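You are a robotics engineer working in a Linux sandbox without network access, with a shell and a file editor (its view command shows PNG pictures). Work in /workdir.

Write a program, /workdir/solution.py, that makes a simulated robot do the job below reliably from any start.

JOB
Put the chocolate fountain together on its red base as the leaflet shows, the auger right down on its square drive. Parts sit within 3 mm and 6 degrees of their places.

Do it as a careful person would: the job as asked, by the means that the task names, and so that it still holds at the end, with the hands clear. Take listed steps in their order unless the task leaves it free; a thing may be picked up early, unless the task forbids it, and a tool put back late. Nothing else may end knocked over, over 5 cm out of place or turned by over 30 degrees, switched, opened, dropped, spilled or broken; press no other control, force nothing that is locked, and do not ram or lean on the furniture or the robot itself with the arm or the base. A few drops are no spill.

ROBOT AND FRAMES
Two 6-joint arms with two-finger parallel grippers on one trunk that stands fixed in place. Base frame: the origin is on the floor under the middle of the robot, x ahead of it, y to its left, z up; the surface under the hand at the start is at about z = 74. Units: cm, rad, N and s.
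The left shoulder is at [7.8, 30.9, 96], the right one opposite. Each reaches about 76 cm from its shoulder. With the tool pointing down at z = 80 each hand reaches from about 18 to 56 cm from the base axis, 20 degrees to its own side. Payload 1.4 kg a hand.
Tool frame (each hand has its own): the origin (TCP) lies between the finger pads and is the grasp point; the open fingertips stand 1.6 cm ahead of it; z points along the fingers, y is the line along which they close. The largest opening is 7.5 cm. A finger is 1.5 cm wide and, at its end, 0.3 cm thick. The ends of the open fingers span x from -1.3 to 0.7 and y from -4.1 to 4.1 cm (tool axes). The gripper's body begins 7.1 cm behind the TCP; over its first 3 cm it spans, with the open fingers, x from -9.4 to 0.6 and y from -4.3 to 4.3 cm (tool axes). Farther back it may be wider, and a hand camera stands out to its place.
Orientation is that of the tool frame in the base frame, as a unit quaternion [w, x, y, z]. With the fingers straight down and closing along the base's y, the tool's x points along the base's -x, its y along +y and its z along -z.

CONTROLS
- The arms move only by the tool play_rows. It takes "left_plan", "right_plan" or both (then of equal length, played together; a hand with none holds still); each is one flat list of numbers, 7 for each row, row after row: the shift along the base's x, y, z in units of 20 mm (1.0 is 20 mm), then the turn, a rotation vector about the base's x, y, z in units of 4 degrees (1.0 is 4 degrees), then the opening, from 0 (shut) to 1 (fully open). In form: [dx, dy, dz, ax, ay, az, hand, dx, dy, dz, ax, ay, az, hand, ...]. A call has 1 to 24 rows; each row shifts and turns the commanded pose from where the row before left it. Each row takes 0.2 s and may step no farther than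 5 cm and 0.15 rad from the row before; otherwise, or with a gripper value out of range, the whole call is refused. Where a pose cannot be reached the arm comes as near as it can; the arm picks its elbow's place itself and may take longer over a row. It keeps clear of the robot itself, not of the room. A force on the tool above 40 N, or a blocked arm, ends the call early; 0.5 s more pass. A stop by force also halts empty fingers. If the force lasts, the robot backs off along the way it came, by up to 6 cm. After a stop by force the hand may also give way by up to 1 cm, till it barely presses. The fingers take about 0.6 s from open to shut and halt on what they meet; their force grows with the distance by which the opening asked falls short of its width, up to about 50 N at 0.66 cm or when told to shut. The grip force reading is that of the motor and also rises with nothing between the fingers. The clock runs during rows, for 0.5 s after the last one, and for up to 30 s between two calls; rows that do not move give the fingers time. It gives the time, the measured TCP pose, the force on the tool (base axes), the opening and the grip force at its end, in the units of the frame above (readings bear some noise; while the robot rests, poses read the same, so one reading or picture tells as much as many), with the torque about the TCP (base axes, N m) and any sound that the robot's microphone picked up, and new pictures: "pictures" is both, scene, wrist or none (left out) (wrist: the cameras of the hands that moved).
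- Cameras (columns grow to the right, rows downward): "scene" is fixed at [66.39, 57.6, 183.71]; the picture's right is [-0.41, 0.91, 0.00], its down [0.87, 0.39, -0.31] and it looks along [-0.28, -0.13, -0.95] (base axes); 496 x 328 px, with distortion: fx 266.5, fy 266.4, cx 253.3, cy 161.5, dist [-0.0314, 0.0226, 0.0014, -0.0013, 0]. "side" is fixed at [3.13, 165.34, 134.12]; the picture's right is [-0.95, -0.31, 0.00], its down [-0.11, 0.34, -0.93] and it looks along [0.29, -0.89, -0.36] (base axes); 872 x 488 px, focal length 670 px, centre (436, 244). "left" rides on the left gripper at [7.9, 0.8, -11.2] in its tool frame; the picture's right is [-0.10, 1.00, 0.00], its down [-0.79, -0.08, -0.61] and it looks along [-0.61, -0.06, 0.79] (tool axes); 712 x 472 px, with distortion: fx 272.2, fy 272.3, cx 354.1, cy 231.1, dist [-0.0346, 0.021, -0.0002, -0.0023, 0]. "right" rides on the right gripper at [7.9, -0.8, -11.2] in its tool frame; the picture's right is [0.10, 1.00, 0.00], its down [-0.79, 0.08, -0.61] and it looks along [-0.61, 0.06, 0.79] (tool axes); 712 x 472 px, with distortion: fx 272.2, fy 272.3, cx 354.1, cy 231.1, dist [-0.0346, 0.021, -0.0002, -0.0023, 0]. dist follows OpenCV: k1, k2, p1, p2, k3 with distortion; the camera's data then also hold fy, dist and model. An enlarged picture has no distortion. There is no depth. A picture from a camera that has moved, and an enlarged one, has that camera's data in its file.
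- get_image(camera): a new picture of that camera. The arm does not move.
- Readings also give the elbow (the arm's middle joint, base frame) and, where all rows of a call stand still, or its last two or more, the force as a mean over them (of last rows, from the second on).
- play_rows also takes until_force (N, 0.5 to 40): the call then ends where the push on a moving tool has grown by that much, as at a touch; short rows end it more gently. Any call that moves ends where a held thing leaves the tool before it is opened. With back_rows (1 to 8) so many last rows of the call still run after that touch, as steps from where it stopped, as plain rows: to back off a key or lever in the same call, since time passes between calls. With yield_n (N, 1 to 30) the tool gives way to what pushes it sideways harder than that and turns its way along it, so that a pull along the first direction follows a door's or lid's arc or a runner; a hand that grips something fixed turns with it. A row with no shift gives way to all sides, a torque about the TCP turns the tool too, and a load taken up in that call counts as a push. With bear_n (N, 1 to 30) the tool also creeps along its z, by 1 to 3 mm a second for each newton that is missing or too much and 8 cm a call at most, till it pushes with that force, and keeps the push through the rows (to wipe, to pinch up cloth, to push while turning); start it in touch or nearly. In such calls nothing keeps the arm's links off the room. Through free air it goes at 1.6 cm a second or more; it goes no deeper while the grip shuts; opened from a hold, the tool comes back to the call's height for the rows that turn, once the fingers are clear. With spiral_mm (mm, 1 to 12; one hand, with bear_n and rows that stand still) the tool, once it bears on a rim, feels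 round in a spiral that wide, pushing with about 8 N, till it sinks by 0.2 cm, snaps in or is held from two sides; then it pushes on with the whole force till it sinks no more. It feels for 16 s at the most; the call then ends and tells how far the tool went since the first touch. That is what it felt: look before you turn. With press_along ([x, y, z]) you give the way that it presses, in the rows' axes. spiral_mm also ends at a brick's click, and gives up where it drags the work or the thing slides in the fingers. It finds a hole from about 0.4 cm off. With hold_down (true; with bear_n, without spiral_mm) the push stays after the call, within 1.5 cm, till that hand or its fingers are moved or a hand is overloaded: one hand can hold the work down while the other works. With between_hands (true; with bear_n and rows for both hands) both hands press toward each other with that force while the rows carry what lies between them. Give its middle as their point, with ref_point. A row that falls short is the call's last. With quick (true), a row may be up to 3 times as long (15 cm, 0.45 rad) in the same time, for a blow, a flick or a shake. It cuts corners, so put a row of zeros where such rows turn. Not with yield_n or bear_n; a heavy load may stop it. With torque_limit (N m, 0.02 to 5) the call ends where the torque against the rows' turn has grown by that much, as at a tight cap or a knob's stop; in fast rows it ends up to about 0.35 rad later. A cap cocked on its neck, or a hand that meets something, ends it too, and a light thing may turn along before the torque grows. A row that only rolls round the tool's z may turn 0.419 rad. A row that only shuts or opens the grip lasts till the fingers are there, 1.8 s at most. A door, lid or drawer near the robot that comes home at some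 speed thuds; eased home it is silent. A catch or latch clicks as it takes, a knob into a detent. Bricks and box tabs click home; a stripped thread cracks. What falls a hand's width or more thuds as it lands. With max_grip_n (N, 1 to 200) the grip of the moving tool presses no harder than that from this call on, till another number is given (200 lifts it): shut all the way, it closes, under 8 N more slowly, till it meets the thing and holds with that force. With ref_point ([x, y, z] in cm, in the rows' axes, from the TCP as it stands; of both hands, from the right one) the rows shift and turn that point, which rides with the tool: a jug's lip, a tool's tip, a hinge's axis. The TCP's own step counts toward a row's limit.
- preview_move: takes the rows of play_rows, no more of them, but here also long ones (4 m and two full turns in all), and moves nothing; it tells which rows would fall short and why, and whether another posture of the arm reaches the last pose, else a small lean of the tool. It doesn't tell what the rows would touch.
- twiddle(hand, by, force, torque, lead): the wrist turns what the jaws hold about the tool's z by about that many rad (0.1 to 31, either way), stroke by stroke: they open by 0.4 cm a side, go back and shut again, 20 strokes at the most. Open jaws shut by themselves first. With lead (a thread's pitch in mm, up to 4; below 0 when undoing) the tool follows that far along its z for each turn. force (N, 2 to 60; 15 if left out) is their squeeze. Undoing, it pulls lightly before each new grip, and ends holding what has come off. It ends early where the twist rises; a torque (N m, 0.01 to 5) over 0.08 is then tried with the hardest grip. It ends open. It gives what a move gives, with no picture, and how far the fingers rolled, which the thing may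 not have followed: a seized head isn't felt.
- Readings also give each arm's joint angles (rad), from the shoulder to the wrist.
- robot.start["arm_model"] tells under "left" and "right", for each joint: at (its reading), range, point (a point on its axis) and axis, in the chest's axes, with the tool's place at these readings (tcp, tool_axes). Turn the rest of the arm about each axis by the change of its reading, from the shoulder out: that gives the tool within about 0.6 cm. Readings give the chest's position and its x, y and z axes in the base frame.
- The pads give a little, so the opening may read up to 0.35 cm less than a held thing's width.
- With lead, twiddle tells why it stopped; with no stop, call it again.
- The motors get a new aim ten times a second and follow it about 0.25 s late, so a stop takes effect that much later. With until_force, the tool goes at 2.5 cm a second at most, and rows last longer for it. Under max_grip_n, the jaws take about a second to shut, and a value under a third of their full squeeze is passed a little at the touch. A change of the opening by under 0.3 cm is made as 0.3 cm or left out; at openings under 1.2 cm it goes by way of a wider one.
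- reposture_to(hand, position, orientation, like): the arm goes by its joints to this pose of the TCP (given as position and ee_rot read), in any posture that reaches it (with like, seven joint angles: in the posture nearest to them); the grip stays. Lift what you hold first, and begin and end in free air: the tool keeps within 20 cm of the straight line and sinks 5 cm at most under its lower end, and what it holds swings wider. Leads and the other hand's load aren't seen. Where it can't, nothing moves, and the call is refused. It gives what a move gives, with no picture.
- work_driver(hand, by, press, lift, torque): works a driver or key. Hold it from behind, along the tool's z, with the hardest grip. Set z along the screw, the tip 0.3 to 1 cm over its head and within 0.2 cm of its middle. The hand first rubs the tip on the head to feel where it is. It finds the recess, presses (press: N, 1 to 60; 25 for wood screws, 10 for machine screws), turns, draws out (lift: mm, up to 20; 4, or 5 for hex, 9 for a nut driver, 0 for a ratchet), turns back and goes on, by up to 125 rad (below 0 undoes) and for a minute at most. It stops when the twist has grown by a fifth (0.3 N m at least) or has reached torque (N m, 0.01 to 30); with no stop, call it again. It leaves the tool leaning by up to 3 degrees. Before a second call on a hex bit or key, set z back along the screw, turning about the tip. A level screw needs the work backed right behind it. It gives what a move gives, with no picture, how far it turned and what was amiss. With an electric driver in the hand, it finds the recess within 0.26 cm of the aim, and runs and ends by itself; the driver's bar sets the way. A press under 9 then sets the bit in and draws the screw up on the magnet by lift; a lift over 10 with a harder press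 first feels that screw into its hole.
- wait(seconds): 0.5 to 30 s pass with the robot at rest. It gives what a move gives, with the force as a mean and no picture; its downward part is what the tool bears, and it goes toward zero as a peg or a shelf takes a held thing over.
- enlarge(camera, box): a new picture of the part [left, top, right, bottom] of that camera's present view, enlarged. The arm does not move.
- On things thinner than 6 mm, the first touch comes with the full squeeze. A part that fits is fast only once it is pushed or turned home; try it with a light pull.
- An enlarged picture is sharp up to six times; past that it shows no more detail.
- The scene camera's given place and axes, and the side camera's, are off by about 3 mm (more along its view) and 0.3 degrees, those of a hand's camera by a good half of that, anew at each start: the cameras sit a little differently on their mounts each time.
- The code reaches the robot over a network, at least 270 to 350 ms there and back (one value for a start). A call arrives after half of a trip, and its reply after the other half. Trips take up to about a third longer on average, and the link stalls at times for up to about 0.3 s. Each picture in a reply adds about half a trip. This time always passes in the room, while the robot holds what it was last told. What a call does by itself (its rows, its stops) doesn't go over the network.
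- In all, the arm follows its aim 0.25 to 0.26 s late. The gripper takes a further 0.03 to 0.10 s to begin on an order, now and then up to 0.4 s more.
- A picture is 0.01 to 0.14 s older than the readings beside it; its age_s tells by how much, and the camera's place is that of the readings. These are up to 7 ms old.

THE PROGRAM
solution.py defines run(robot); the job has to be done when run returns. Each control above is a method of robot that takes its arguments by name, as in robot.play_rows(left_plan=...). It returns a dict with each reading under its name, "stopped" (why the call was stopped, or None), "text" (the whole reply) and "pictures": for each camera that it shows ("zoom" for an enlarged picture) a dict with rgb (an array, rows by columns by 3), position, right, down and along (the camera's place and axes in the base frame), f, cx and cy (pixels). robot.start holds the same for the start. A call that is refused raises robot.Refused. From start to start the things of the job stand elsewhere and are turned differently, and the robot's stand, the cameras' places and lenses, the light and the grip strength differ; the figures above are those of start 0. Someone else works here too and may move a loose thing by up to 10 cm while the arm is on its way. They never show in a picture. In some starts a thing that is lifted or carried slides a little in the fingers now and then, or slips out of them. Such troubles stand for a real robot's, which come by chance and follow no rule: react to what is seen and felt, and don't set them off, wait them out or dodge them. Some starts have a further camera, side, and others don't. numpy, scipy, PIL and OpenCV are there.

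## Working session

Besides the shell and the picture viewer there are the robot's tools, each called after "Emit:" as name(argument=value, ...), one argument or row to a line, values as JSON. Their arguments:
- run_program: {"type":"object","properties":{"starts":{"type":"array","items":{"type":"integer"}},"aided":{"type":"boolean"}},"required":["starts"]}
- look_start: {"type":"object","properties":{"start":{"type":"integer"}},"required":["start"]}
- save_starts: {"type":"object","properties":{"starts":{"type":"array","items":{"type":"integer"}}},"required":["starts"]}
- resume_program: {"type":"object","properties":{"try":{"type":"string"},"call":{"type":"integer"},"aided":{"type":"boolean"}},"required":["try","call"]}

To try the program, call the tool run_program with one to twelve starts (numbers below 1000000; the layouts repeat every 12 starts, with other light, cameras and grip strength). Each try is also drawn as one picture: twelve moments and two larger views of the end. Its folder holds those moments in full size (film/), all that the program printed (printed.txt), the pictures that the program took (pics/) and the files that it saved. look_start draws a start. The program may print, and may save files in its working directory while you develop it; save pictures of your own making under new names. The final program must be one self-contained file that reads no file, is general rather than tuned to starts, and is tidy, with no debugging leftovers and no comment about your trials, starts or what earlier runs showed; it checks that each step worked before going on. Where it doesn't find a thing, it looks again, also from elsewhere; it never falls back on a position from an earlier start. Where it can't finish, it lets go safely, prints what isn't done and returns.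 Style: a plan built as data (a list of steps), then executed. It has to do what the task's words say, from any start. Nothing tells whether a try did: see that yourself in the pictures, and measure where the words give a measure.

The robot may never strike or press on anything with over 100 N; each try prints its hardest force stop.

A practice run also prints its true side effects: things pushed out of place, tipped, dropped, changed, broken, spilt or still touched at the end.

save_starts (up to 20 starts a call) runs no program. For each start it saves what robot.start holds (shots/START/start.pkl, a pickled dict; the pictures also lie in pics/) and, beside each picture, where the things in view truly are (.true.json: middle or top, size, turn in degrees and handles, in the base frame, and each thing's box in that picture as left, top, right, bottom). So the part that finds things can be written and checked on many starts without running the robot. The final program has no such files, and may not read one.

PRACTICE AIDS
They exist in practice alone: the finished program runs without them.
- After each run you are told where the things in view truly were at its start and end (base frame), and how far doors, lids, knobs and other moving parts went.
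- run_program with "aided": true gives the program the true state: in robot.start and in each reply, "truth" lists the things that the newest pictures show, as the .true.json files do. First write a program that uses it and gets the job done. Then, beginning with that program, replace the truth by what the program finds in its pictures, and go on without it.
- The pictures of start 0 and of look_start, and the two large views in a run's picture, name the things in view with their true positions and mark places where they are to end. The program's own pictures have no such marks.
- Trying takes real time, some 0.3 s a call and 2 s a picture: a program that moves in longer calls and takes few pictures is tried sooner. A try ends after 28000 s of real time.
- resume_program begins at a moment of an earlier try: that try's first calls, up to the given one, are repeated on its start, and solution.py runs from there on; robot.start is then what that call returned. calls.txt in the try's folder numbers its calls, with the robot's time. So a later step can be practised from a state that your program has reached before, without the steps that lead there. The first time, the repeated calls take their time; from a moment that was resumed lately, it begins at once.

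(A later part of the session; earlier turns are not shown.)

View /tmp/a.png

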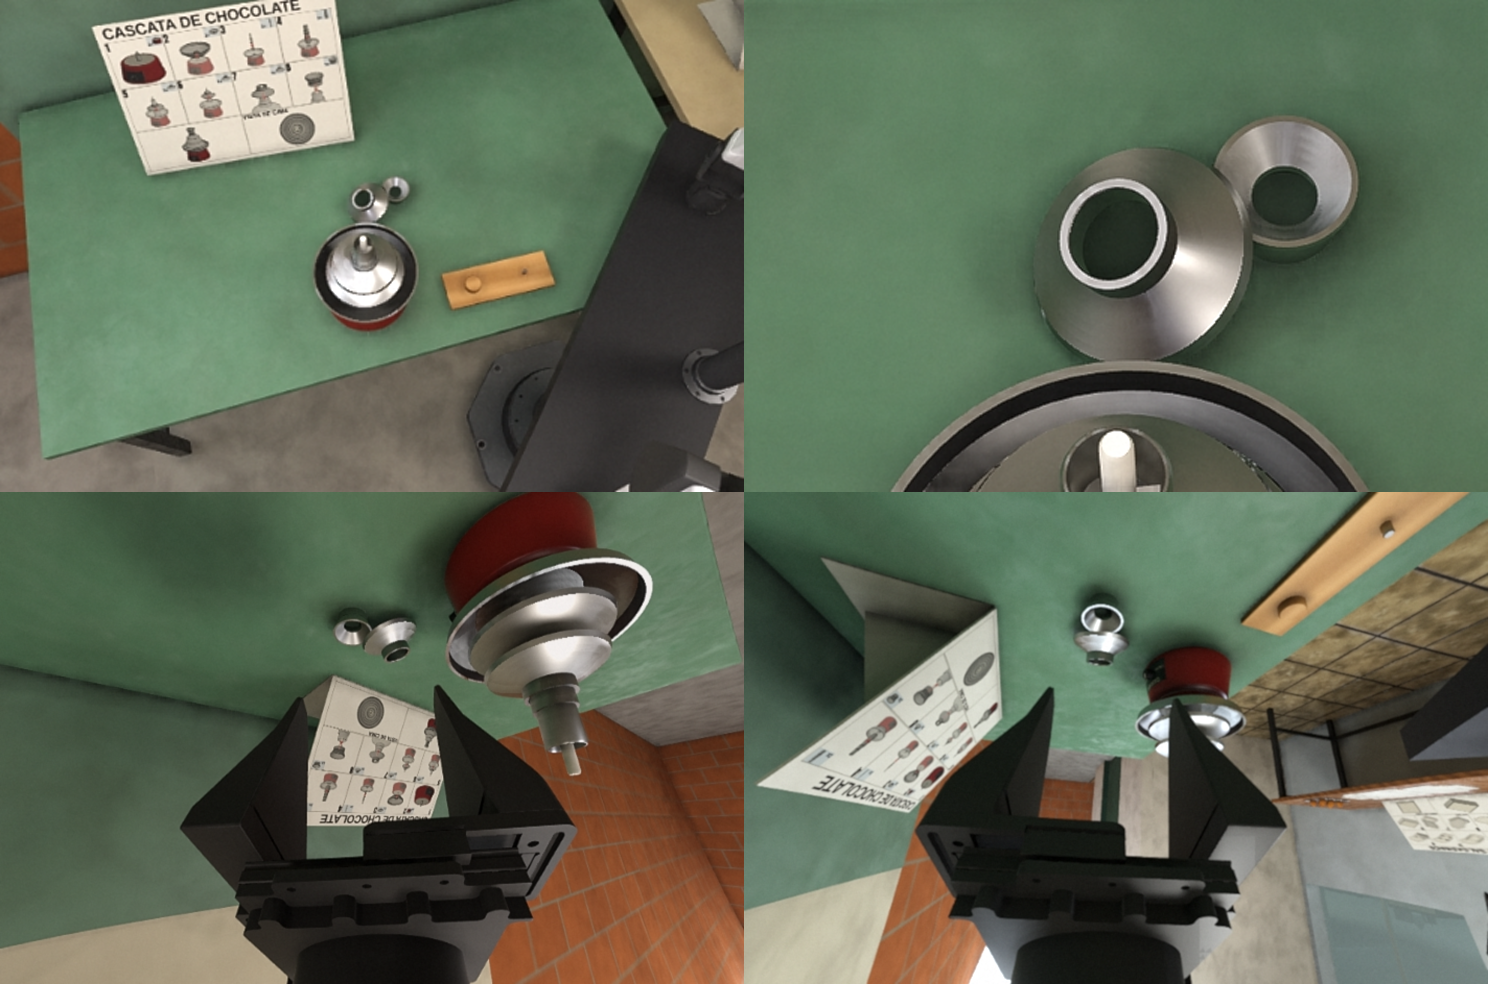

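```bash
cd /workdir; wc -l src/*.py; cat src/g_world.py
```

```text
  106 src/a_geometry.py
  194 src/b_shapes.py
  312 src/c_vision.py
   77 src/d_chain.py
   51 src/d_plan.py
  235 src/e_arm.py
  262 src/f_planner.py
  342 src/g_world.py
  368 src/h_skills.py
   67 src/z_run.py
 2014 total


# -------------------------------------------------------- what is where

# The ways in which each thing may rest, in groups that are tried one after the other, and by
# how much its height and its turn may differ when it stands.
RESTS = {
    "base": [UPRIGHT], "bowl": [UPRIGHT], "large": [UPRIGHT], "middle": [UPRIGHT],
    "small": [UPRIGHT], "board": [()],
    "auger": [shifted(spun(np.arange(0, 360, 45) * DEG), UP),
              np.vstack([lying("auger", 6) @ turn for turn in spun(TURNS[::12])])],
    "tower": [shifted(UPRIGHT, 0.5 * UP), lying("tower", 6)],
    "crown": [UPRIGHT, [pose(2.7 * UP, rot([0, np.pi, 0]))], lying("crown", 15)],
}
HEIGHT_DOUBT = {"tower": 0.5, "auger": 0.05}
YAW_DOUBT = {"board": 3, "auger": 15, "drive": 5}
GOOD, SURE = 0.5, 0.72
WHOLE_TABLE = np.array([52.0, 20, TABLE]), 72
OVERHANG = STAND[0], shifted(STAND[1], [1.5, 0, 0])


def twirl(name, T, share=1.0):
    """The doubt about a thing's turn round its own axis."""
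    twist = np.r_[0, 0, 0, T[:3, 2]] * YAW_DOUBT.get(name, 0) * DEG * share
    return np.outer(twist, twist)


def looseness(name, T, askew=False):
    """The doubt about a thing that rests on the table or, if askew, partly on something else."""
    standing = lean(T) < 0.5
    return (spread([0.5, 0.5, HEIGHT_DOUBT.get(name, 0.02) if standing else 0.03],
                   [0.1, 0.1, 0.1 if standing or lean(T) > 3 else 3])
            + twirl(name, T) + askew * spread(0.7, 6))


class World:
    """The things' poses and the arms' errors, kept together in one Kalman filter."""

    def __init__(self, robot):
        self.robot, self.chance = robot, np.random.default_rng(0)
        self.arms = [Arm(robot, side) for side in ("left", "right")]
        self.poses, self.fountain, self.missing, self.ground = {}, ["base"], list(RESTS), None
        self.slots, size = {}, 0
        for key in [*self.arms, *SHAPES]:
            count = Arm.ERRORS if key in self.arms else 6
            self.slots[key], size = np.arange(size, size + count), size + count
        self.doubt = np.zeros((size, size))
        for arm in self.arms:
            self.forget(arm, arm.first_doubt())

    def forget(self, key, doubt, follows=None):
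        """Give something a fresh doubt, added to that of the thing it stands on, if any."""
        slot = self.slots[key]
        source = slot if follows is None else self.slots[follows]
        carry = np.diag([1, 1, 1, 0, 0, 0]) if follows else np.zeros((len(slot), len(slot)))
        self.doubt[slot] = carry @ self.doubt[source]
        self.doubt[:, slot] = self.doubt[:, source] @ carry
        self.doubt[np.ix_(slot, slot)] += doubt

    def put(self, name, T, doubt=None):
        """Note that a thing rests somewhere, loose."""
        self.poses[name] = T
        self.forget(name, looseness(name, T) if doubt is None else doubt)

    def fix(self, name, T):
        """Note that a part is fitted on the base."""
        self.poses[name] = T
        self.fountain += [name] * (name not in self.fountain)
        self.forget(name, spread([0.07, 0.07, 0.05], [0.3, 0.3, YAW_DOUBT.get(name, 0.1)]), "base")

    def remove(self, name):
        self.poses.pop(name, None)
        self.fountain = [fitted for fitted in self.fountain if fitted != name]

    def lose(self, name, last):
        """Note that a thing has to be sought, and reckon with it under its last place."""
        self.missing += [name] * (name not in self.missing)
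        if name not in self.poses:
            self.put(name, pose([*middle_of(name, last)[:2], TABLE]))

    def others(self, *names):
        return [(SHAPES[name], T) for name, T in self.poses.items() if name not in names]

    @property
    def loose(self):
        """The things that stand by themselves, as far as their places are known."""
        return [name for name in self.poses if name not in self.fountain[1:] + self.missing]

    def group(self, name):
        """A thing with what is fitted on it."""
        return self.fountain if name == "base" else [name]

    # The hand cameras.

    def hand_view(self, arm):
        view = View(self.robot.get_image(camera=arm.side)["pictures"][arm.side])
        view.pose = arm.tool @ arm.mount
        view.riders = [(solid, inv(arm.mount)) for solid in gripper_solids(arm.width)]
        view.cover(*OVERHANG)
        return view

    def drift(self, arm):
        """Allow for the hand's error changing as it moves, and for things being nudged."""
        keep, slot = np.exp(-arm.travel / 0.5), self.slots[arm][Arm.DRIFT]
        arm.errors[Arm.DRIFT] *= keep
        arm.travel = 0.0
        self.doubt[slot] *= keep
        self.doubt[:, slot] *= keep
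        self.doubt[np.ix_(slot, slot)] += (1 - keep ** 2) * DRIFT
        for name, axis in product(self.poses, (0, 1)):
            slot = [self.slots[each][axis] for each in self.group(name)]
            self.doubt[np.ix_(slot, slot)] += 0.015 ** 2

    def predict(self, arm, view, name):
        """A fit that starts where a thing should show, and that twist's slopes by the state."""
        T = self.poses[name]
        slopes = np.zeros((6, len(self.doubt)))
        slopes[:, self.slots[name]], slopes[:, self.slots[arm]] = np.eye(6), -arm.slopes(T[:3, 3])
        sight = T[:3, 3] + SHAPES[name].height / 2 * T[:3, 2] - view.eye
        unmodelled = spread(0.02 + 0.001 * np.linalg.norm(sight), 0.3)
        unmodelled[:3, :3] += np.outer(sight, sight) * 0.005 ** 2
        return Fit(view, [(SHAPES[name], T)], slopes @ self.doubt @ slopes.T + unmodelled,
                   self.others(name)), slopes

    def absorb(self, arm, fit, slopes):
        """Correct the whole state by one thing's fit."""
        gain = self.doubt @ slopes.T @ fit.stiffness
        change = gain @ fit.twist
        self.doubt = self.doubt - gain @ (fit.prior - fit.doubt) @ gain.T
        self.doubt = (self.doubt + self.doubt.T) / 2
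        for each in self.arms:
            each.errors += change[self.slots[each]]
        for name, T in self.poses.items():
            self.poses[name] = twisted(change[self.slots[name]], T[:3, 3]) @ T
        fit.view.pose = arm.tool @ arm.mount

    def observe(self, arm, view, name):
        """Fit a thing where it should show, or close by if it was nudged, and learn from that."""
        fit, slopes = self.predict(arm, view, name)
        fit = fit.search()
        if fit.merit < SURE - 0.1 and fit.count > 100 and name not in self.fountain:
            doubt = looseness(name, self.poses[name], askew=lean(self.poses[name]) > 0.5)
            wide = Fit(view, fit.start, fit.prior + doubt, fit.others).search()
            if wide.merit > max(GOOD, fit.merit + 0.1):
                self.doubt[np.ix_(*[self.slots[name]] * 2)] += doubt
                fit = wide
        if fit.merit > 0.9 * GOOD:
            self.absorb(arm, fit, slopes)
        return fit

    def check_hold(self, arm, view):
        """Find the held part in the hand, seeking ever farther if it seems to have slid."""
        tool, shape, T = arm.tool, SHAPES[arm.load], arm.held
        axes = lever(tool[:3, 3], T[:3, 3]) @ np.kron(np.eye(2), tool[:3, :3])
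        rocking = 8 if arm.grip.width < 1 else 2
        firm, slid = (axes @ spread(*doubt) @ axes.T + twirl(arm.load, T, 0.15) for doubt in (
            ([0.12, 0.1, 0.12], [1, 1.5, 1]), ([0.4, 0.2, 0.4], [rocking, 5, 2])))
        best = Fit(view, [(shape, T)], firm, self.others()).search()

        def better(start, prior):
            fit = Fit(view, [(shape, start)], prior, self.others()).search()
            gains = fit.support > best.support + 0.04 and fit.count > 0.7 * best.count
            return fit if gains else best

        for sunk in (0, 0, 1, 2, 3, 0, 0.5, 1.5, 2.5, 0, 1, 2):
            if best.support < 0.65:
                nearby = twisted(self.chance.multivariate_normal(np.zeros(6), slid / 2), T[:3, 3])
                best = better(nearby @ shifted(T, -sunk * UP), slid)
                best = better(best.pose, firm)
        if best.support > 0.8 * GOOD:
            arm.hold = inv(tool) @ best.pose
        view.cover(shape, arm.held)
        return best

    def look(self, arm):
        """Take a picture with a hand's camera and learn from it; gives it and each thing's fit."""
        arm.rest()
        self.drift(arm)
        view = self.hand_view(arm)
        fits = {arm.load: self.check_hold(arm, view)} if arm.load else {}
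        sizes = {name: len(outline(view, [(SHAPES[name], T)], self.others(name))[0])
                 for name, T in self.poses.items()
                 if name not in self.missing and np.linalg.norm(T[:3, 3] - view.eye) < 55}
        for name in sorted(sizes, key=sizes.get, reverse=True):
            if sizes[name] >= 25:
                fits[name] = self.observe(arm, view, name)
        return view, fits

    # Searching.

    def scene_view(self):
        view = View(self.robot.get_image(camera="scene")["pictures"]["scene"])
        view.cover(*OVERHANG)
        for arm in self.arms:
            (centres,), radii = arm.balls(arm.tool[None], arm.width)
            upper = np.linspace(centres[-1], arm.chain.hub, 6)
            view.cover(Balls(np.vstack([centres, upper]), np.r_[radii, [4.3] * 6] + 0.5), pose())
            if arm.load:
                view.cover(BULK[arm.load], arm.held)
        return view

    def enlarged(self, camera, view, parts, border):
        """A close view of some placed parts through a camera that has taken a view."""
        pixels = view.project([apply(T, z * UP) + (shape.radius + border) * np.array([x, y, 0])
                               for shape, T in parts for z in (0, shape.height)
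                               for x, y in product((-1, 1), repeat=2)])
        share = np.clip((np.ptp(pixels, axis=0) / view.size).max(), 1 / 6, 1)
        corner = np.clip((pixels.min(0) + pixels.max(0) - share * view.size) / 2, 0,
                         (1 - share) * view.size)
        box = [int(v) for v in (*corner, *(corner + share * view.size))]
        close = View(self.robot.enlarge(camera=camera, box=box)["pictures"]["zoom"])
        close.pose, close.riders = view.pose, view.riders
        return close

    def is_free(self, name, T):
        """Whether a thing could be at a pose, for all the things known."""
        middle = middle_of(name, T)
        for other, P in self.poses.items():
            if other not in (*self.group(name), *self.missing) and "board" not in (name, other):
                gap = np.hypot(*(middle_of(other, P) - middle)[:2])
                if gap < 0.75 * (SHAPES[name].radius + SHAPES[other].radius):
                    return False
        return min(np.linalg.norm(middle - arm.chain.hub) for arm in self.arms) < 86

    def bare(self, view, points):
        """Which points show the table or the board."""
        bare, wood = view.tints(points)
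        if "base" in self.poses:
            bare |= wood & (np.linalg.norm(points - self.poses["base"][:3, 3], axis=-1) < 50)
        return bare | self.on_board(points)

    def on_board(self, points):
        return "board" in self.poses and (
            abs(apply(inv(self.poses["board"]), points)[..., :2]) < [10.5, 4]).all(-1)

    def halo(self, view, parts, others):
        """The share of bare table round a thing; a drawing on the leaflet has little."""
        shape, T = parts[0]
        axis = apply(T, np.linspace(0, shape.height, 3)[:, None] * UP) * [1, 1, 0] + TABLE * UP
        ring = np.vstack(axis[:, None] + circle(shape.radius + 1.5))
        ring = ring[view.plain(ring, parts + others)]
        return self.bare(view, ring).mean() if len(ring) > 8 else 1

    def unexplained(self, view, names):
        """A mask of the pixels that the things known, but for some, do not account for."""
        known = {n: T for n, T in self.poses.items() if n not in (*names, *self.missing)}
        board = known.pop("board", None)
        clear = view.uncovered([(SHAPES[name], T) for name, T in known.items()])
        if board is not None:
            rim = view.project(apply(board, SHAPES["board"].lines[4:8])[:, 0])
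            cv2.polylines(clear, [np.clip(rim, -9999, 9999).round().astype(np.int32)], True, 0, 5)
        return clear

    def leads(self, name, view, centre, reach):
        """For each way of resting, rough fits at the likeliest places of a thing near a point."""
        names = self.group(name)
        own = [(SHAPES[n], inv(self.poses[name]) @ self.poses[n] if n != name else np.eye(4))
               for n in names]
        others, clear = self.others(*names, *self.missing), self.unexplained(view, names)
        spots = table_spots(view, centre, reach)
        spots = spots[(spots[:, 0] > 15) & (not self.ground or self.ground.distance(spots) < 25)]
        rings = spots[:, None] + circle(SHAPES[name].radius + 2)
        spots = spots[(self.bare(view, rings) | (clear[view.pixel(rings)] == 0)).mean(1) > 0.3]
        maps = np.where(clear, view.loose_maps, 0.3)

        def placed(T):
            return [(shape, T @ P) for shape, P in own]

        def distinct(ranked, count):
            kept = []
            for score, T in sorted(ranked, key=lambda entry: -entry[0]):
                if len(kept) < count and self.is_free(name, T) and all(
                        np.linalg.norm(middle_of(name, T) - middle_of(name, P)) > 2.5
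                        or T[:3, 2] @ P[:3, 2] < 0.9 for _, P in kept):
                    kept.append((score, T))
            return kept

        for rests in RESTS[name] if len(spots) else ():
            seeds = scan_for_board(view, spots) if name == "board" else []
            for rest in (shifted(rest, TABLE * UP) for rest in rests):
                seeds += [(score, shifted(rest, shift))
                          for score, shift in scan(view, maps, placed(rest), spots)]
            seeds = [(score + 0.25 * min(self.halo(view, placed(T), others), 0.8), T)
                     for score, T in distinct(seeds, 80)]
            fits = [(score, Fit(view, placed(T), looseness(name, T), others).refine())
                    for score, T in distinct(seeds, 24)]
            ranked = [(score + fit.merit + 0.25 * self.halo(view, fit.parts, others)
                       + 0.15 * clear[view.pixel(outline(view, fit.parts)[0])].mean(), fit.pose)
                      for score, fit in fits if fit.count]
            yield [Fit(view, placed(T), looseness(name, T), others) for _, T in distinct(ranked, 5)]

    def odds(self, name, view, fit):
        """What the surroundings say for or against a fit."""
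        pegged = name == "auger" and lean(fit.pose) < 0.1 and self.on_board(fit.pose[:3, 3])
        return (0.1 * (pegged or name == "board")
                - 0.5 * max(0.6 - self.halo(view, fit.parts, fit.others), 0))

    def hunt(self, name, camera, view, centre, reach, askew=False):
        """Seek a thing on the table near a point, checking the likeliest places close up."""
        best, credit = None, GOOD
        for leads in self.leads(name, view, centre, reach):
            for lead in leads:
                close = self.enlarged(camera, view, lead.parts, 2.5) if camera else view
                for loose in (0, 1) if askew else (0,):
                    prior = looseness(name, lead.pose, loose)
                    fit = Fit(close, lead.parts, prior, lead.others).search()
                    belief = fit.merit + self.odds(name, view, fit) - 0.1 * loose
                    if belief > credit:
                        best, credit = fit, belief
                if best and best.view is close and credit > SURE - 0.1:
                    break
            if credit > SURE:
                break
        return best

    def adopt(self, name, fit):
        """Take on the pose of a thing that was found, and of what is fitted on it."""
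        self.put(name, fit.pose, fit.prior)
        for fitted, (_, T) in list(zip(self.group(name), fit.parts))[1:]:
            self.fix(fitted, T)
        self.missing = [other for other in self.missing if other != name]

    def hints(self, name):
        """Where a thing is most likely to be, if anything tells."""
        marks = (name, "board") if name == "auger" else (name,)
        return [self.poses[mark][:3, 3] for mark in marks if mark in self.poses][:1]

    def survey(self, camera, view, askew=False):
        """Seek the missing things in a camera's view, first where each is most likely."""
        for name in self.missing:
            for place in [(hint, 14) for hint in self.hints(name)] + [WHOLE_TABLE]:
                fit = self.hunt(name, camera, view, *place, askew)
                if fit:
                    self.adopt(name, fit)
                    break

    def read_turn(self, arm, view, name, T, turns, doubt):
        """The best fit of a thing, turned by any of some angles, in a hand's close view."""
        close = self.enlarged(arm.side, view, [(SHAPES[name], T)], 1.5)
        return max((Fit(close, [(SHAPES[name], T @ turn)], doubt + twirl(name, T),
                        self.others(name, "base")).search() for turn in spun(turns)),
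                   key=lambda fit: fit.merit)
```

```bash
cd /workdir; cat src/h_skills.py
```

```text
# ------------------------------------------------------------ getting about

def perch(arm, bearing):
    """A pose high up and close to the shoulder."""
    return pose(arm.chain.hub * [1, 1, 0] + [30 * np.cos(bearing), 30 * np.sin(bearing), 111],
                tool_axes(bearing, 35 * DEG))


def bearing_of(arm, point):
    return np.arctan2(*(point[:2] - arm.chain.hub[:2])[::-1])


def vantage(arm, point, poses, distance, aside=0, slant=17):
    """A free tool pose from which the hand's camera shows a point clear of the fingers."""
    sight, tools, costs = rot([0, -17 * DEG, 0]) @ UP, [], []
    for tilt, turn, far in product(range(-32, 73, 8), range(-45, 46, 15), (1, 1.2, 1.45, 1.8)):
        R = tool_axes(bearing_of(arm, point) + turn * DEG, tilt * DEG)
        tools.append(pose(point - R @ (far * distance * sight + arm.mount[:3, 3]), R))
        costs.append(0.05 * abs(abs(tilt - 17) - slant) + 0.01 * abs(tilt)
                     + 0.03 * abs(turn - aside) + 4 * (far - 1))
    tools = np.array(tools)
    costs = costs + strain(arm, tools)
    costs[room(arm, tools, arm.width, poses, load=arm.burden).min(0) < arm.margin + 0.5] = np.inf
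    if not np.isfinite(costs).any():
        raise Setback(f"the {arm.side} hand cannot look there")
    return tools[costs.argmin()]


class Hands:
    """The moves and looks that all the work is made of."""

    def __init__(self, robot):
        self.world = World(robot)
        self.arms, self.poses = self.world.arms, self.world.poses
        self.parked = {}

    def go(self, arm, goal):
        """Travel clear of the things, with the other arm out of the way."""
        for other in self.arms:
            if other is not arm and other not in self.parked:
                self.park(other)
        self.travel(arm, goal)
        self.glance()

    def travel(self, arm, goal):
        self.parked.pop(arm, None)
        arm.follow(route(arm, goal, self.poses))

    def park(self, arm, bearing=95):
        """Swing an arm out to its own side."""
        if self.parked.get(arm) == bearing:
            return
        rest, start = perch(arm, np.sign(arm.chain.hub[1]) * bearing * DEG), arm.tool
        if self.world.ground:
            self.travel(arm, rest)
        else:
            high = perch(arm, bearing_of(arm, start[:3, 3]))
            arm.follow(np.vstack([arm.line(start, high, 3), arm.line(high, rest, 3.5)]))
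        self.parked[arm] = bearing

    def glance(self):
        """Check with the scene camera that no loose thing has been moved."""
        world, view = self.world, self.world.scene_view()
        for name in world.loose:
            group = world.group(name)
            fit = Fit(view, [(SHAPES[each], self.poses[each]) for each in group],
                      looseness(name, self.poses[name]), world.others(*group)).search()
            if fit.count > 25 and fit.support < GOOD and self.chase(name, "scene", view):
                raise Setback(f"the {name} has been moved")

    def look(self, arm, wanted=None, least=0.7 * GOOD):
        """Look with a hand, and follow up things that are no longer where they were."""
        view, fits = self.world.look(arm)
        for name in self.world.loose:
            group = self.world.group(name)
            seen, needed = [fits[each] for each in group if each in fits], wanted in group
            plain = sum(fit.count for fit in seen) > (25 if needed else 70) and name != "board"
            if plain and max(fit.merit for fit in seen) < (least if needed else 0.7 * GOOD):
                if self.chase(name, None, view, needed) and (needed or not arm.load):
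                    raise Setback(f"the {name} has been moved")
                if needed:
                    raise Lost(name, self.poses[name])
        return view

    def chase(self, name, camera, view, needed=False):
        """Seek a thing round the place where it should have been; tells if it is found anew."""
        before = middle_of(name, self.poses[name])
        fit = self.world.hunt(name, camera, view, before, 11)
        found = fit and (needed or fit.merit > GOOD + 0.1
                         and np.linalg.norm(middle_of(name, fit.pose) - before) > 1.5)
        if found:
            self.world.adopt(name, fit)
        return found

    def view_of(self, arm, name, distance, aside=0, slant=17):
        """Go and look at a thing with a hand."""
        middle = middle_of(name, self.poses[name])
        self.go(arm, vantage(arm, middle, self.poses, distance, aside, slant))
        return self.look(arm, name)

    def calibrate(self, arm, name):
        """Learn an arm's errors from some looks before it goes near anything."""
        if arm.margin > Arm.CLOSE:
            for aside in (-25, 25):
                self.view_of(arm, name, 36, aside)
            arm.margin = Arm.CLOSE

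    def seek(self, swivels):
        """Seek the missing things: with the scene camera, the arms aside, then with the hands."""
        world = self.world
        for bearing in swivels:
            if world.missing:
                for arm in self.arms:
                    self.park(arm, bearing)
                world.survey("scene", world.scene_view(), askew=bearing != swivels[0])
        world.missing = [name for name in world.missing if name != "board"]
        for aside, arm in product((30, -30), self.arms):
            if world.missing and self.poses:
                places = world.hints(world.missing[0]) + [T[:3, 3] for T in self.poses.values()]
                with suppress(Setback):
                    self.go(arm, vantage(arm, places[0], self.poses, 45, aside))
                    world.survey(arm.side, world.look(arm)[0], askew=aside < 0)

    def find(self):
        """Make sure that it is known where everything is."""
        for arm in self.arms:
            if arm.load and self.world.missing:
                with suppress(Setback):
                    self.go(arm, arm.lifted)
                    self.world.survey("scene", self.world.scene_view())
        for swivels in (95, 135, 60), (110, 75):
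            self.seek(swivels)
        if self.world.missing:
            raise Stuck("cannot find the " + ", ".join(self.world.missing))
        self.world.ground = self.world.ground or ground_of(self.poses)


# ------------------------------------------------------------ handling parts

class Job(Hands):
    """Taking parts, moving them about the table and fitting them."""

    def close_in(self, step, choice):
        """Bring the open fingers round a part, looking on the way."""
        arm, name = choice.arm, step.part
        for share in (0.35, 0, 0, 0):
            self.look(arm, name, 0.9 * GOOD)
            start, goal = arm.tool[:3, 3], self.poses[name] @ choice.grasp
            if strain(arm, goal[None], 0.15 if share else -0.15)[0] == np.inf:
                raise Setback(f"the {name} is out of reach for that grasp")
            if share:
                arm.move(backed(goal, share), 1.5)
            else:
                arm.settle(goal, choice.grip.touch)
                if np.linalg.norm(arm.tool[:3, 3] - start) < 0.6:
                    break

    def take(self, step, choice):
        """Grip a part and lift it free."""
        arm, name, grip = choice.arm, step.part, choice.grip
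        self.calibrate(arm, name)
        arm.open_to(gape(grip))
        entry = backed(self.poses[name] @ choice.grasp)
        try:
            self.go(arm, entry)
        except Setback:
            arm.shunned.append(entry)
            raise
        try:
            self.close_in(step, choice)
            T = self.poses[name]
            hold = inv(arm.tool) @ T
            arm.open_to(0)
            if abs(arm.width - grip.width + 0.15) > min(0.45, 0.55 * grip.width):
                raise Setback(f"the {name} is not between the fingers")
        except Setback:
            arm.shunned.append(entry)
            arm.open_to(gape(grip))
            arm.move(entry, 1.2)
            raise
        rise = rise_of(step, T, self.poses)
        arm.load, arm.grip = name, grip
        arm.hold = hold = shifted(hold, [0, -apply(hold, grip.point)[1], 0])
        self.world.remove(name)
        arm.lifted = shifted(arm.tool, rise * UP)
        arm.move(arm.lifted, 0.8)
        self.look(arm)
        slid = np.linalg.norm(apply(arm.hold, grip.point) - apply(hold, grip.point))
        if slid > 0.8 and T[2, 3] < TABLE + 4 and not step.twists:
            self.lower(arm, T)
            raise Setback(f"the {name} has slid in the fingers")

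    def let_go(self, arm):
        """Open the fingers and draw the hand away."""
        arm.relax()
        arm.load = None
        arm.open_to(gape(arm.grip))
        arm.move(backed(arm.tool), 1.2)

    def lower(self, arm, spot):
        """Let the held part down on the table, let go and see where it is."""
        name = arm.load
        arm.carry(shifted(spot, 0.6 * UP))
        arm.carry(shifted(spot, -0.3 * UP), 0.4, learn=False)
        self.world.put(name, pose([*arm.held[:2, 3], spot[2, 3]], spot[:3, :3]))
        self.let_go(arm)
        self.look(arm, name)

    def set_down(self, arm, spot):
        """Carry the held part to a pose on the table and leave it there."""
        cost, turn = best_turn(arm, STEPS[arm.load], spot, self.poses)
        if cost == np.inf:
            raise Setback(f"the {arm.load} cannot be put there as it is held")
        self.go(arm, shifted(spot @ turn, 2.6 * UP) @ inv(arm.hold))
        self.look(arm)
        self.lower(arm, spot @ turn)

    def put_away(self, arm):
        """Set the held part down wherever the hand can."""
        spot = Prospect(self.arms, STEPS[arm.load], self.poses).refuge(arm, self.world.ground)
        if spot is None:
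            raise Setback(f"there is no place to put the {arm.load} down")
        self.set_down(arm, spot)

    def release(self, arm):
        """Lower the held part onto whatever is under it, and let go."""
        start = arm.held
        with suppress(Setback):
            self.sink(arm, lambda height: shifted(start, (TABLE + height - start[2, 3]) * UP), 0)
        self.let_go(arm)

    def read_drive(self, arm):
        """Read from close by how the square drive is turned."""
        for aside in (0, 30, -30):
            if "drive" not in self.poses:
                top = self.poses["base"][:3, 3] + 9.5 * UP
                self.go(arm, vantage(arm, top, self.poses, 20, aside))
                view = self.look(arm, "base")
                T = pose(self.poses["base"][:3, 3] + 8.7 * UP)
                fit = self.world.read_turn(arm, view, "drive", T, TURNS[:9],
                                           spread([0.12, 0.12, 0.05], 0.2))
                if fit.merit > 0.8 * GOOD:
                    self.world.fix("drive", pose(T[:3, 3], rot(yaw(fit.pose) * UP)))

    def read_twirl(self, arm, name):
        """Read from the side how a part is turned round its axis."""
        view = self.view_of(arm, name, 25, slant=45 if lean(self.poses[name]) < 0.5 else 17)
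        T = self.poses[name]
        fit = self.world.read_turn(arm, view, name, T, TURNS[::3], spread(0.3, 0.2))
        if fit.merit > GOOD:
            self.world.put(name, pose([*fit.pose[:2, 3], T[2, 3]], fit.pose[:3, :3]),
                           looseness(name, T) / 9)

    def choose(self, step):
        choice = Prospect(self.arms, step, self.poses).direct(self.poses[step.part])
        if choice.cost == np.inf:
            raise Lost(step.part, self.poses[step.part], "cannot be taken as it seems to lie")
        return choice

    def fetch(self, step):
        """Take a part by a grasp that can put it in its place; gives the arm."""
        choice = self.choose(step)
        self.calibrate(choice.arm, "base")
        if step.twists:
            self.read_drive(choice.arm)
            self.read_twirl(choice.arm, step.part)
            choice = self.choose(step)
        self.take(step, choice)
        return choice.arm

    def stand_off(self, arm, tool):
        """A pose short of another, from where the load does not hide what is under that one."""
        back = -unit(tool[:3, 2] * [1, 1, 0])
        tools = np.array([shifted(tool, far * back + high * UP)
                          for far in (10, 7, 4, 0) for high in (2, 5, 0)])
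        fine = np.isfinite(strain(arm, tools)) & (
            room(arm, tools, arm.width, self.poses, load=arm.burden).min(0) > 1.4)
        return tools[fine.argmax()] if fine.any() else tool

    def seat(self, arm, step):
        """Bring the held part over the base, lower it through each narrow place and let go."""
        cost, turn = seating_turn(arm, step, self.poses)
        if cost == np.inf:
            raise Setback(f"the {step.part} cannot be put in its place as it is held")

        def place(height, twist=0):
            T = shifted(seat_of(step, self.poses), (height - step.seat) * UP)
            return T @ turn @ spun(twist * DEG)[0]

        above = step.gates[0][0] + 1.6
        self.go(arm, self.stand_off(arm, place(above) @ inv(arm.hold)))
        self.look(arm, "base")
        self.go(arm, place(above) @ inv(arm.hold))
        try:
            for gate in step.gates:
                self.thread(arm, step, place, *gate)
        except Setback:
            if arm.load:  # Otherwise it has slipped, and may well have fallen into its place.
                arm.carry(shifted(arm.held, max((place(above) - arm.held)[2, 3], 0.1) * UP))
                raise
        self.world.fix(step.part, pose(place(step.seat)[:3, 3], rot(yaw(arm.held) * UP)))
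        self.let_go(arm)
        self.inspect(arm, step)

    def sink(self, arm, place, height, stroke=1.3, learn=True):
        """Lower the held part in strokes; tells whether it got there without catching."""
        start = (arm.held - place(0))[2, 3]
        count = int(np.ceil(max(start - height, 0) / stroke))
        for aim in np.linspace(start, height, count + 1)[1:]:
            arm.carry(place(aim), learn=learn)
            if (arm.held - place(aim))[2, 3] > 0.45:
                return False
        return True

    def thread(self, arm, step, place, gate, leeway):
        """Pass a narrow place, and go home if it is the last.

        The joints run true only while they keep their direction, so the part glides down on its
        aim, and goes back up for a fresh run if it is off the axis or catches.
        """
        last = gate == step.gates[-1][0]
        for attempt in range(14):
            twists = step.twists or (0,)
            aimed = partial(place, twist=twists[attempt % len(twists)])
            self.sink(arm, aimed, gate + 1.6)
            self.look(arm, "base")
            for height in (1.1, 0.7, 0.35) if last else (0.7,):
                arm.carry(aimed(gate + height))
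            if np.hypot(*(arm.held - aimed(0))[:2, 3]) < leeway * (1.1 + 0.15 * attempt):
                arm.carry(aimed(gate - 0.6), learn=False)
                if last:
                    self.look(arm)
                through = (arm.held - aimed(gate))[2, 3] < -0.25
                if through and (not last or self.home(arm, step, aimed)):
                    return
            arm.carry(aimed(gate + 1.9))
        raise Setback(f"the {step.part} does not go down")

    def home(self, arm, step, place):
        """Press the held part lightly to its seat; tells whether it is there."""
        self.sink(arm, place, step.seat + 0.2, learn=False)
        for press in (0.2, 0.5):
            arm.carry(place(step.seat - press), learn=False)
            self.look(arm)
            if (arm.held - place(step.seat))[2, 3] < 0.2 and lean(arm.held) < 4 * DEG:
                return True
        return False

    def inspect(self, arm, step):
        """Check with the fingers clear that a part sits in its place."""
        name, view = step.part, self.look(arm)
        T, others = self.poses[name], self.world.others(name)
        for rise in (0, *(gate - step.seat for gate, _ in step.gates)):
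            doubt = spread([0.12, 0.12, 0.6], [3, 3, 0]) * (4 if rise else 1) + twirl(name, T)
            fit = Fit(view, [(SHAPES[name], shifted(T, rise * UP))], doubt, others).search()
            if fit.count < 40 and not rise:
                return
            if fit.merit > (GOOD if rise else 0.8 * GOOD):
                break
        else:
            self.world.remove(name)
            raise Lost(name, T)
        if abs(fit.pose - T)[2, 3] > 0.35 or lean(fit.pose) > 5 * DEG:
            self.world.remove(name)
            self.world.put(name, fit.pose, spread(0.2, 1))
            raise Setback(f"the {name} does not sit in its place")
```

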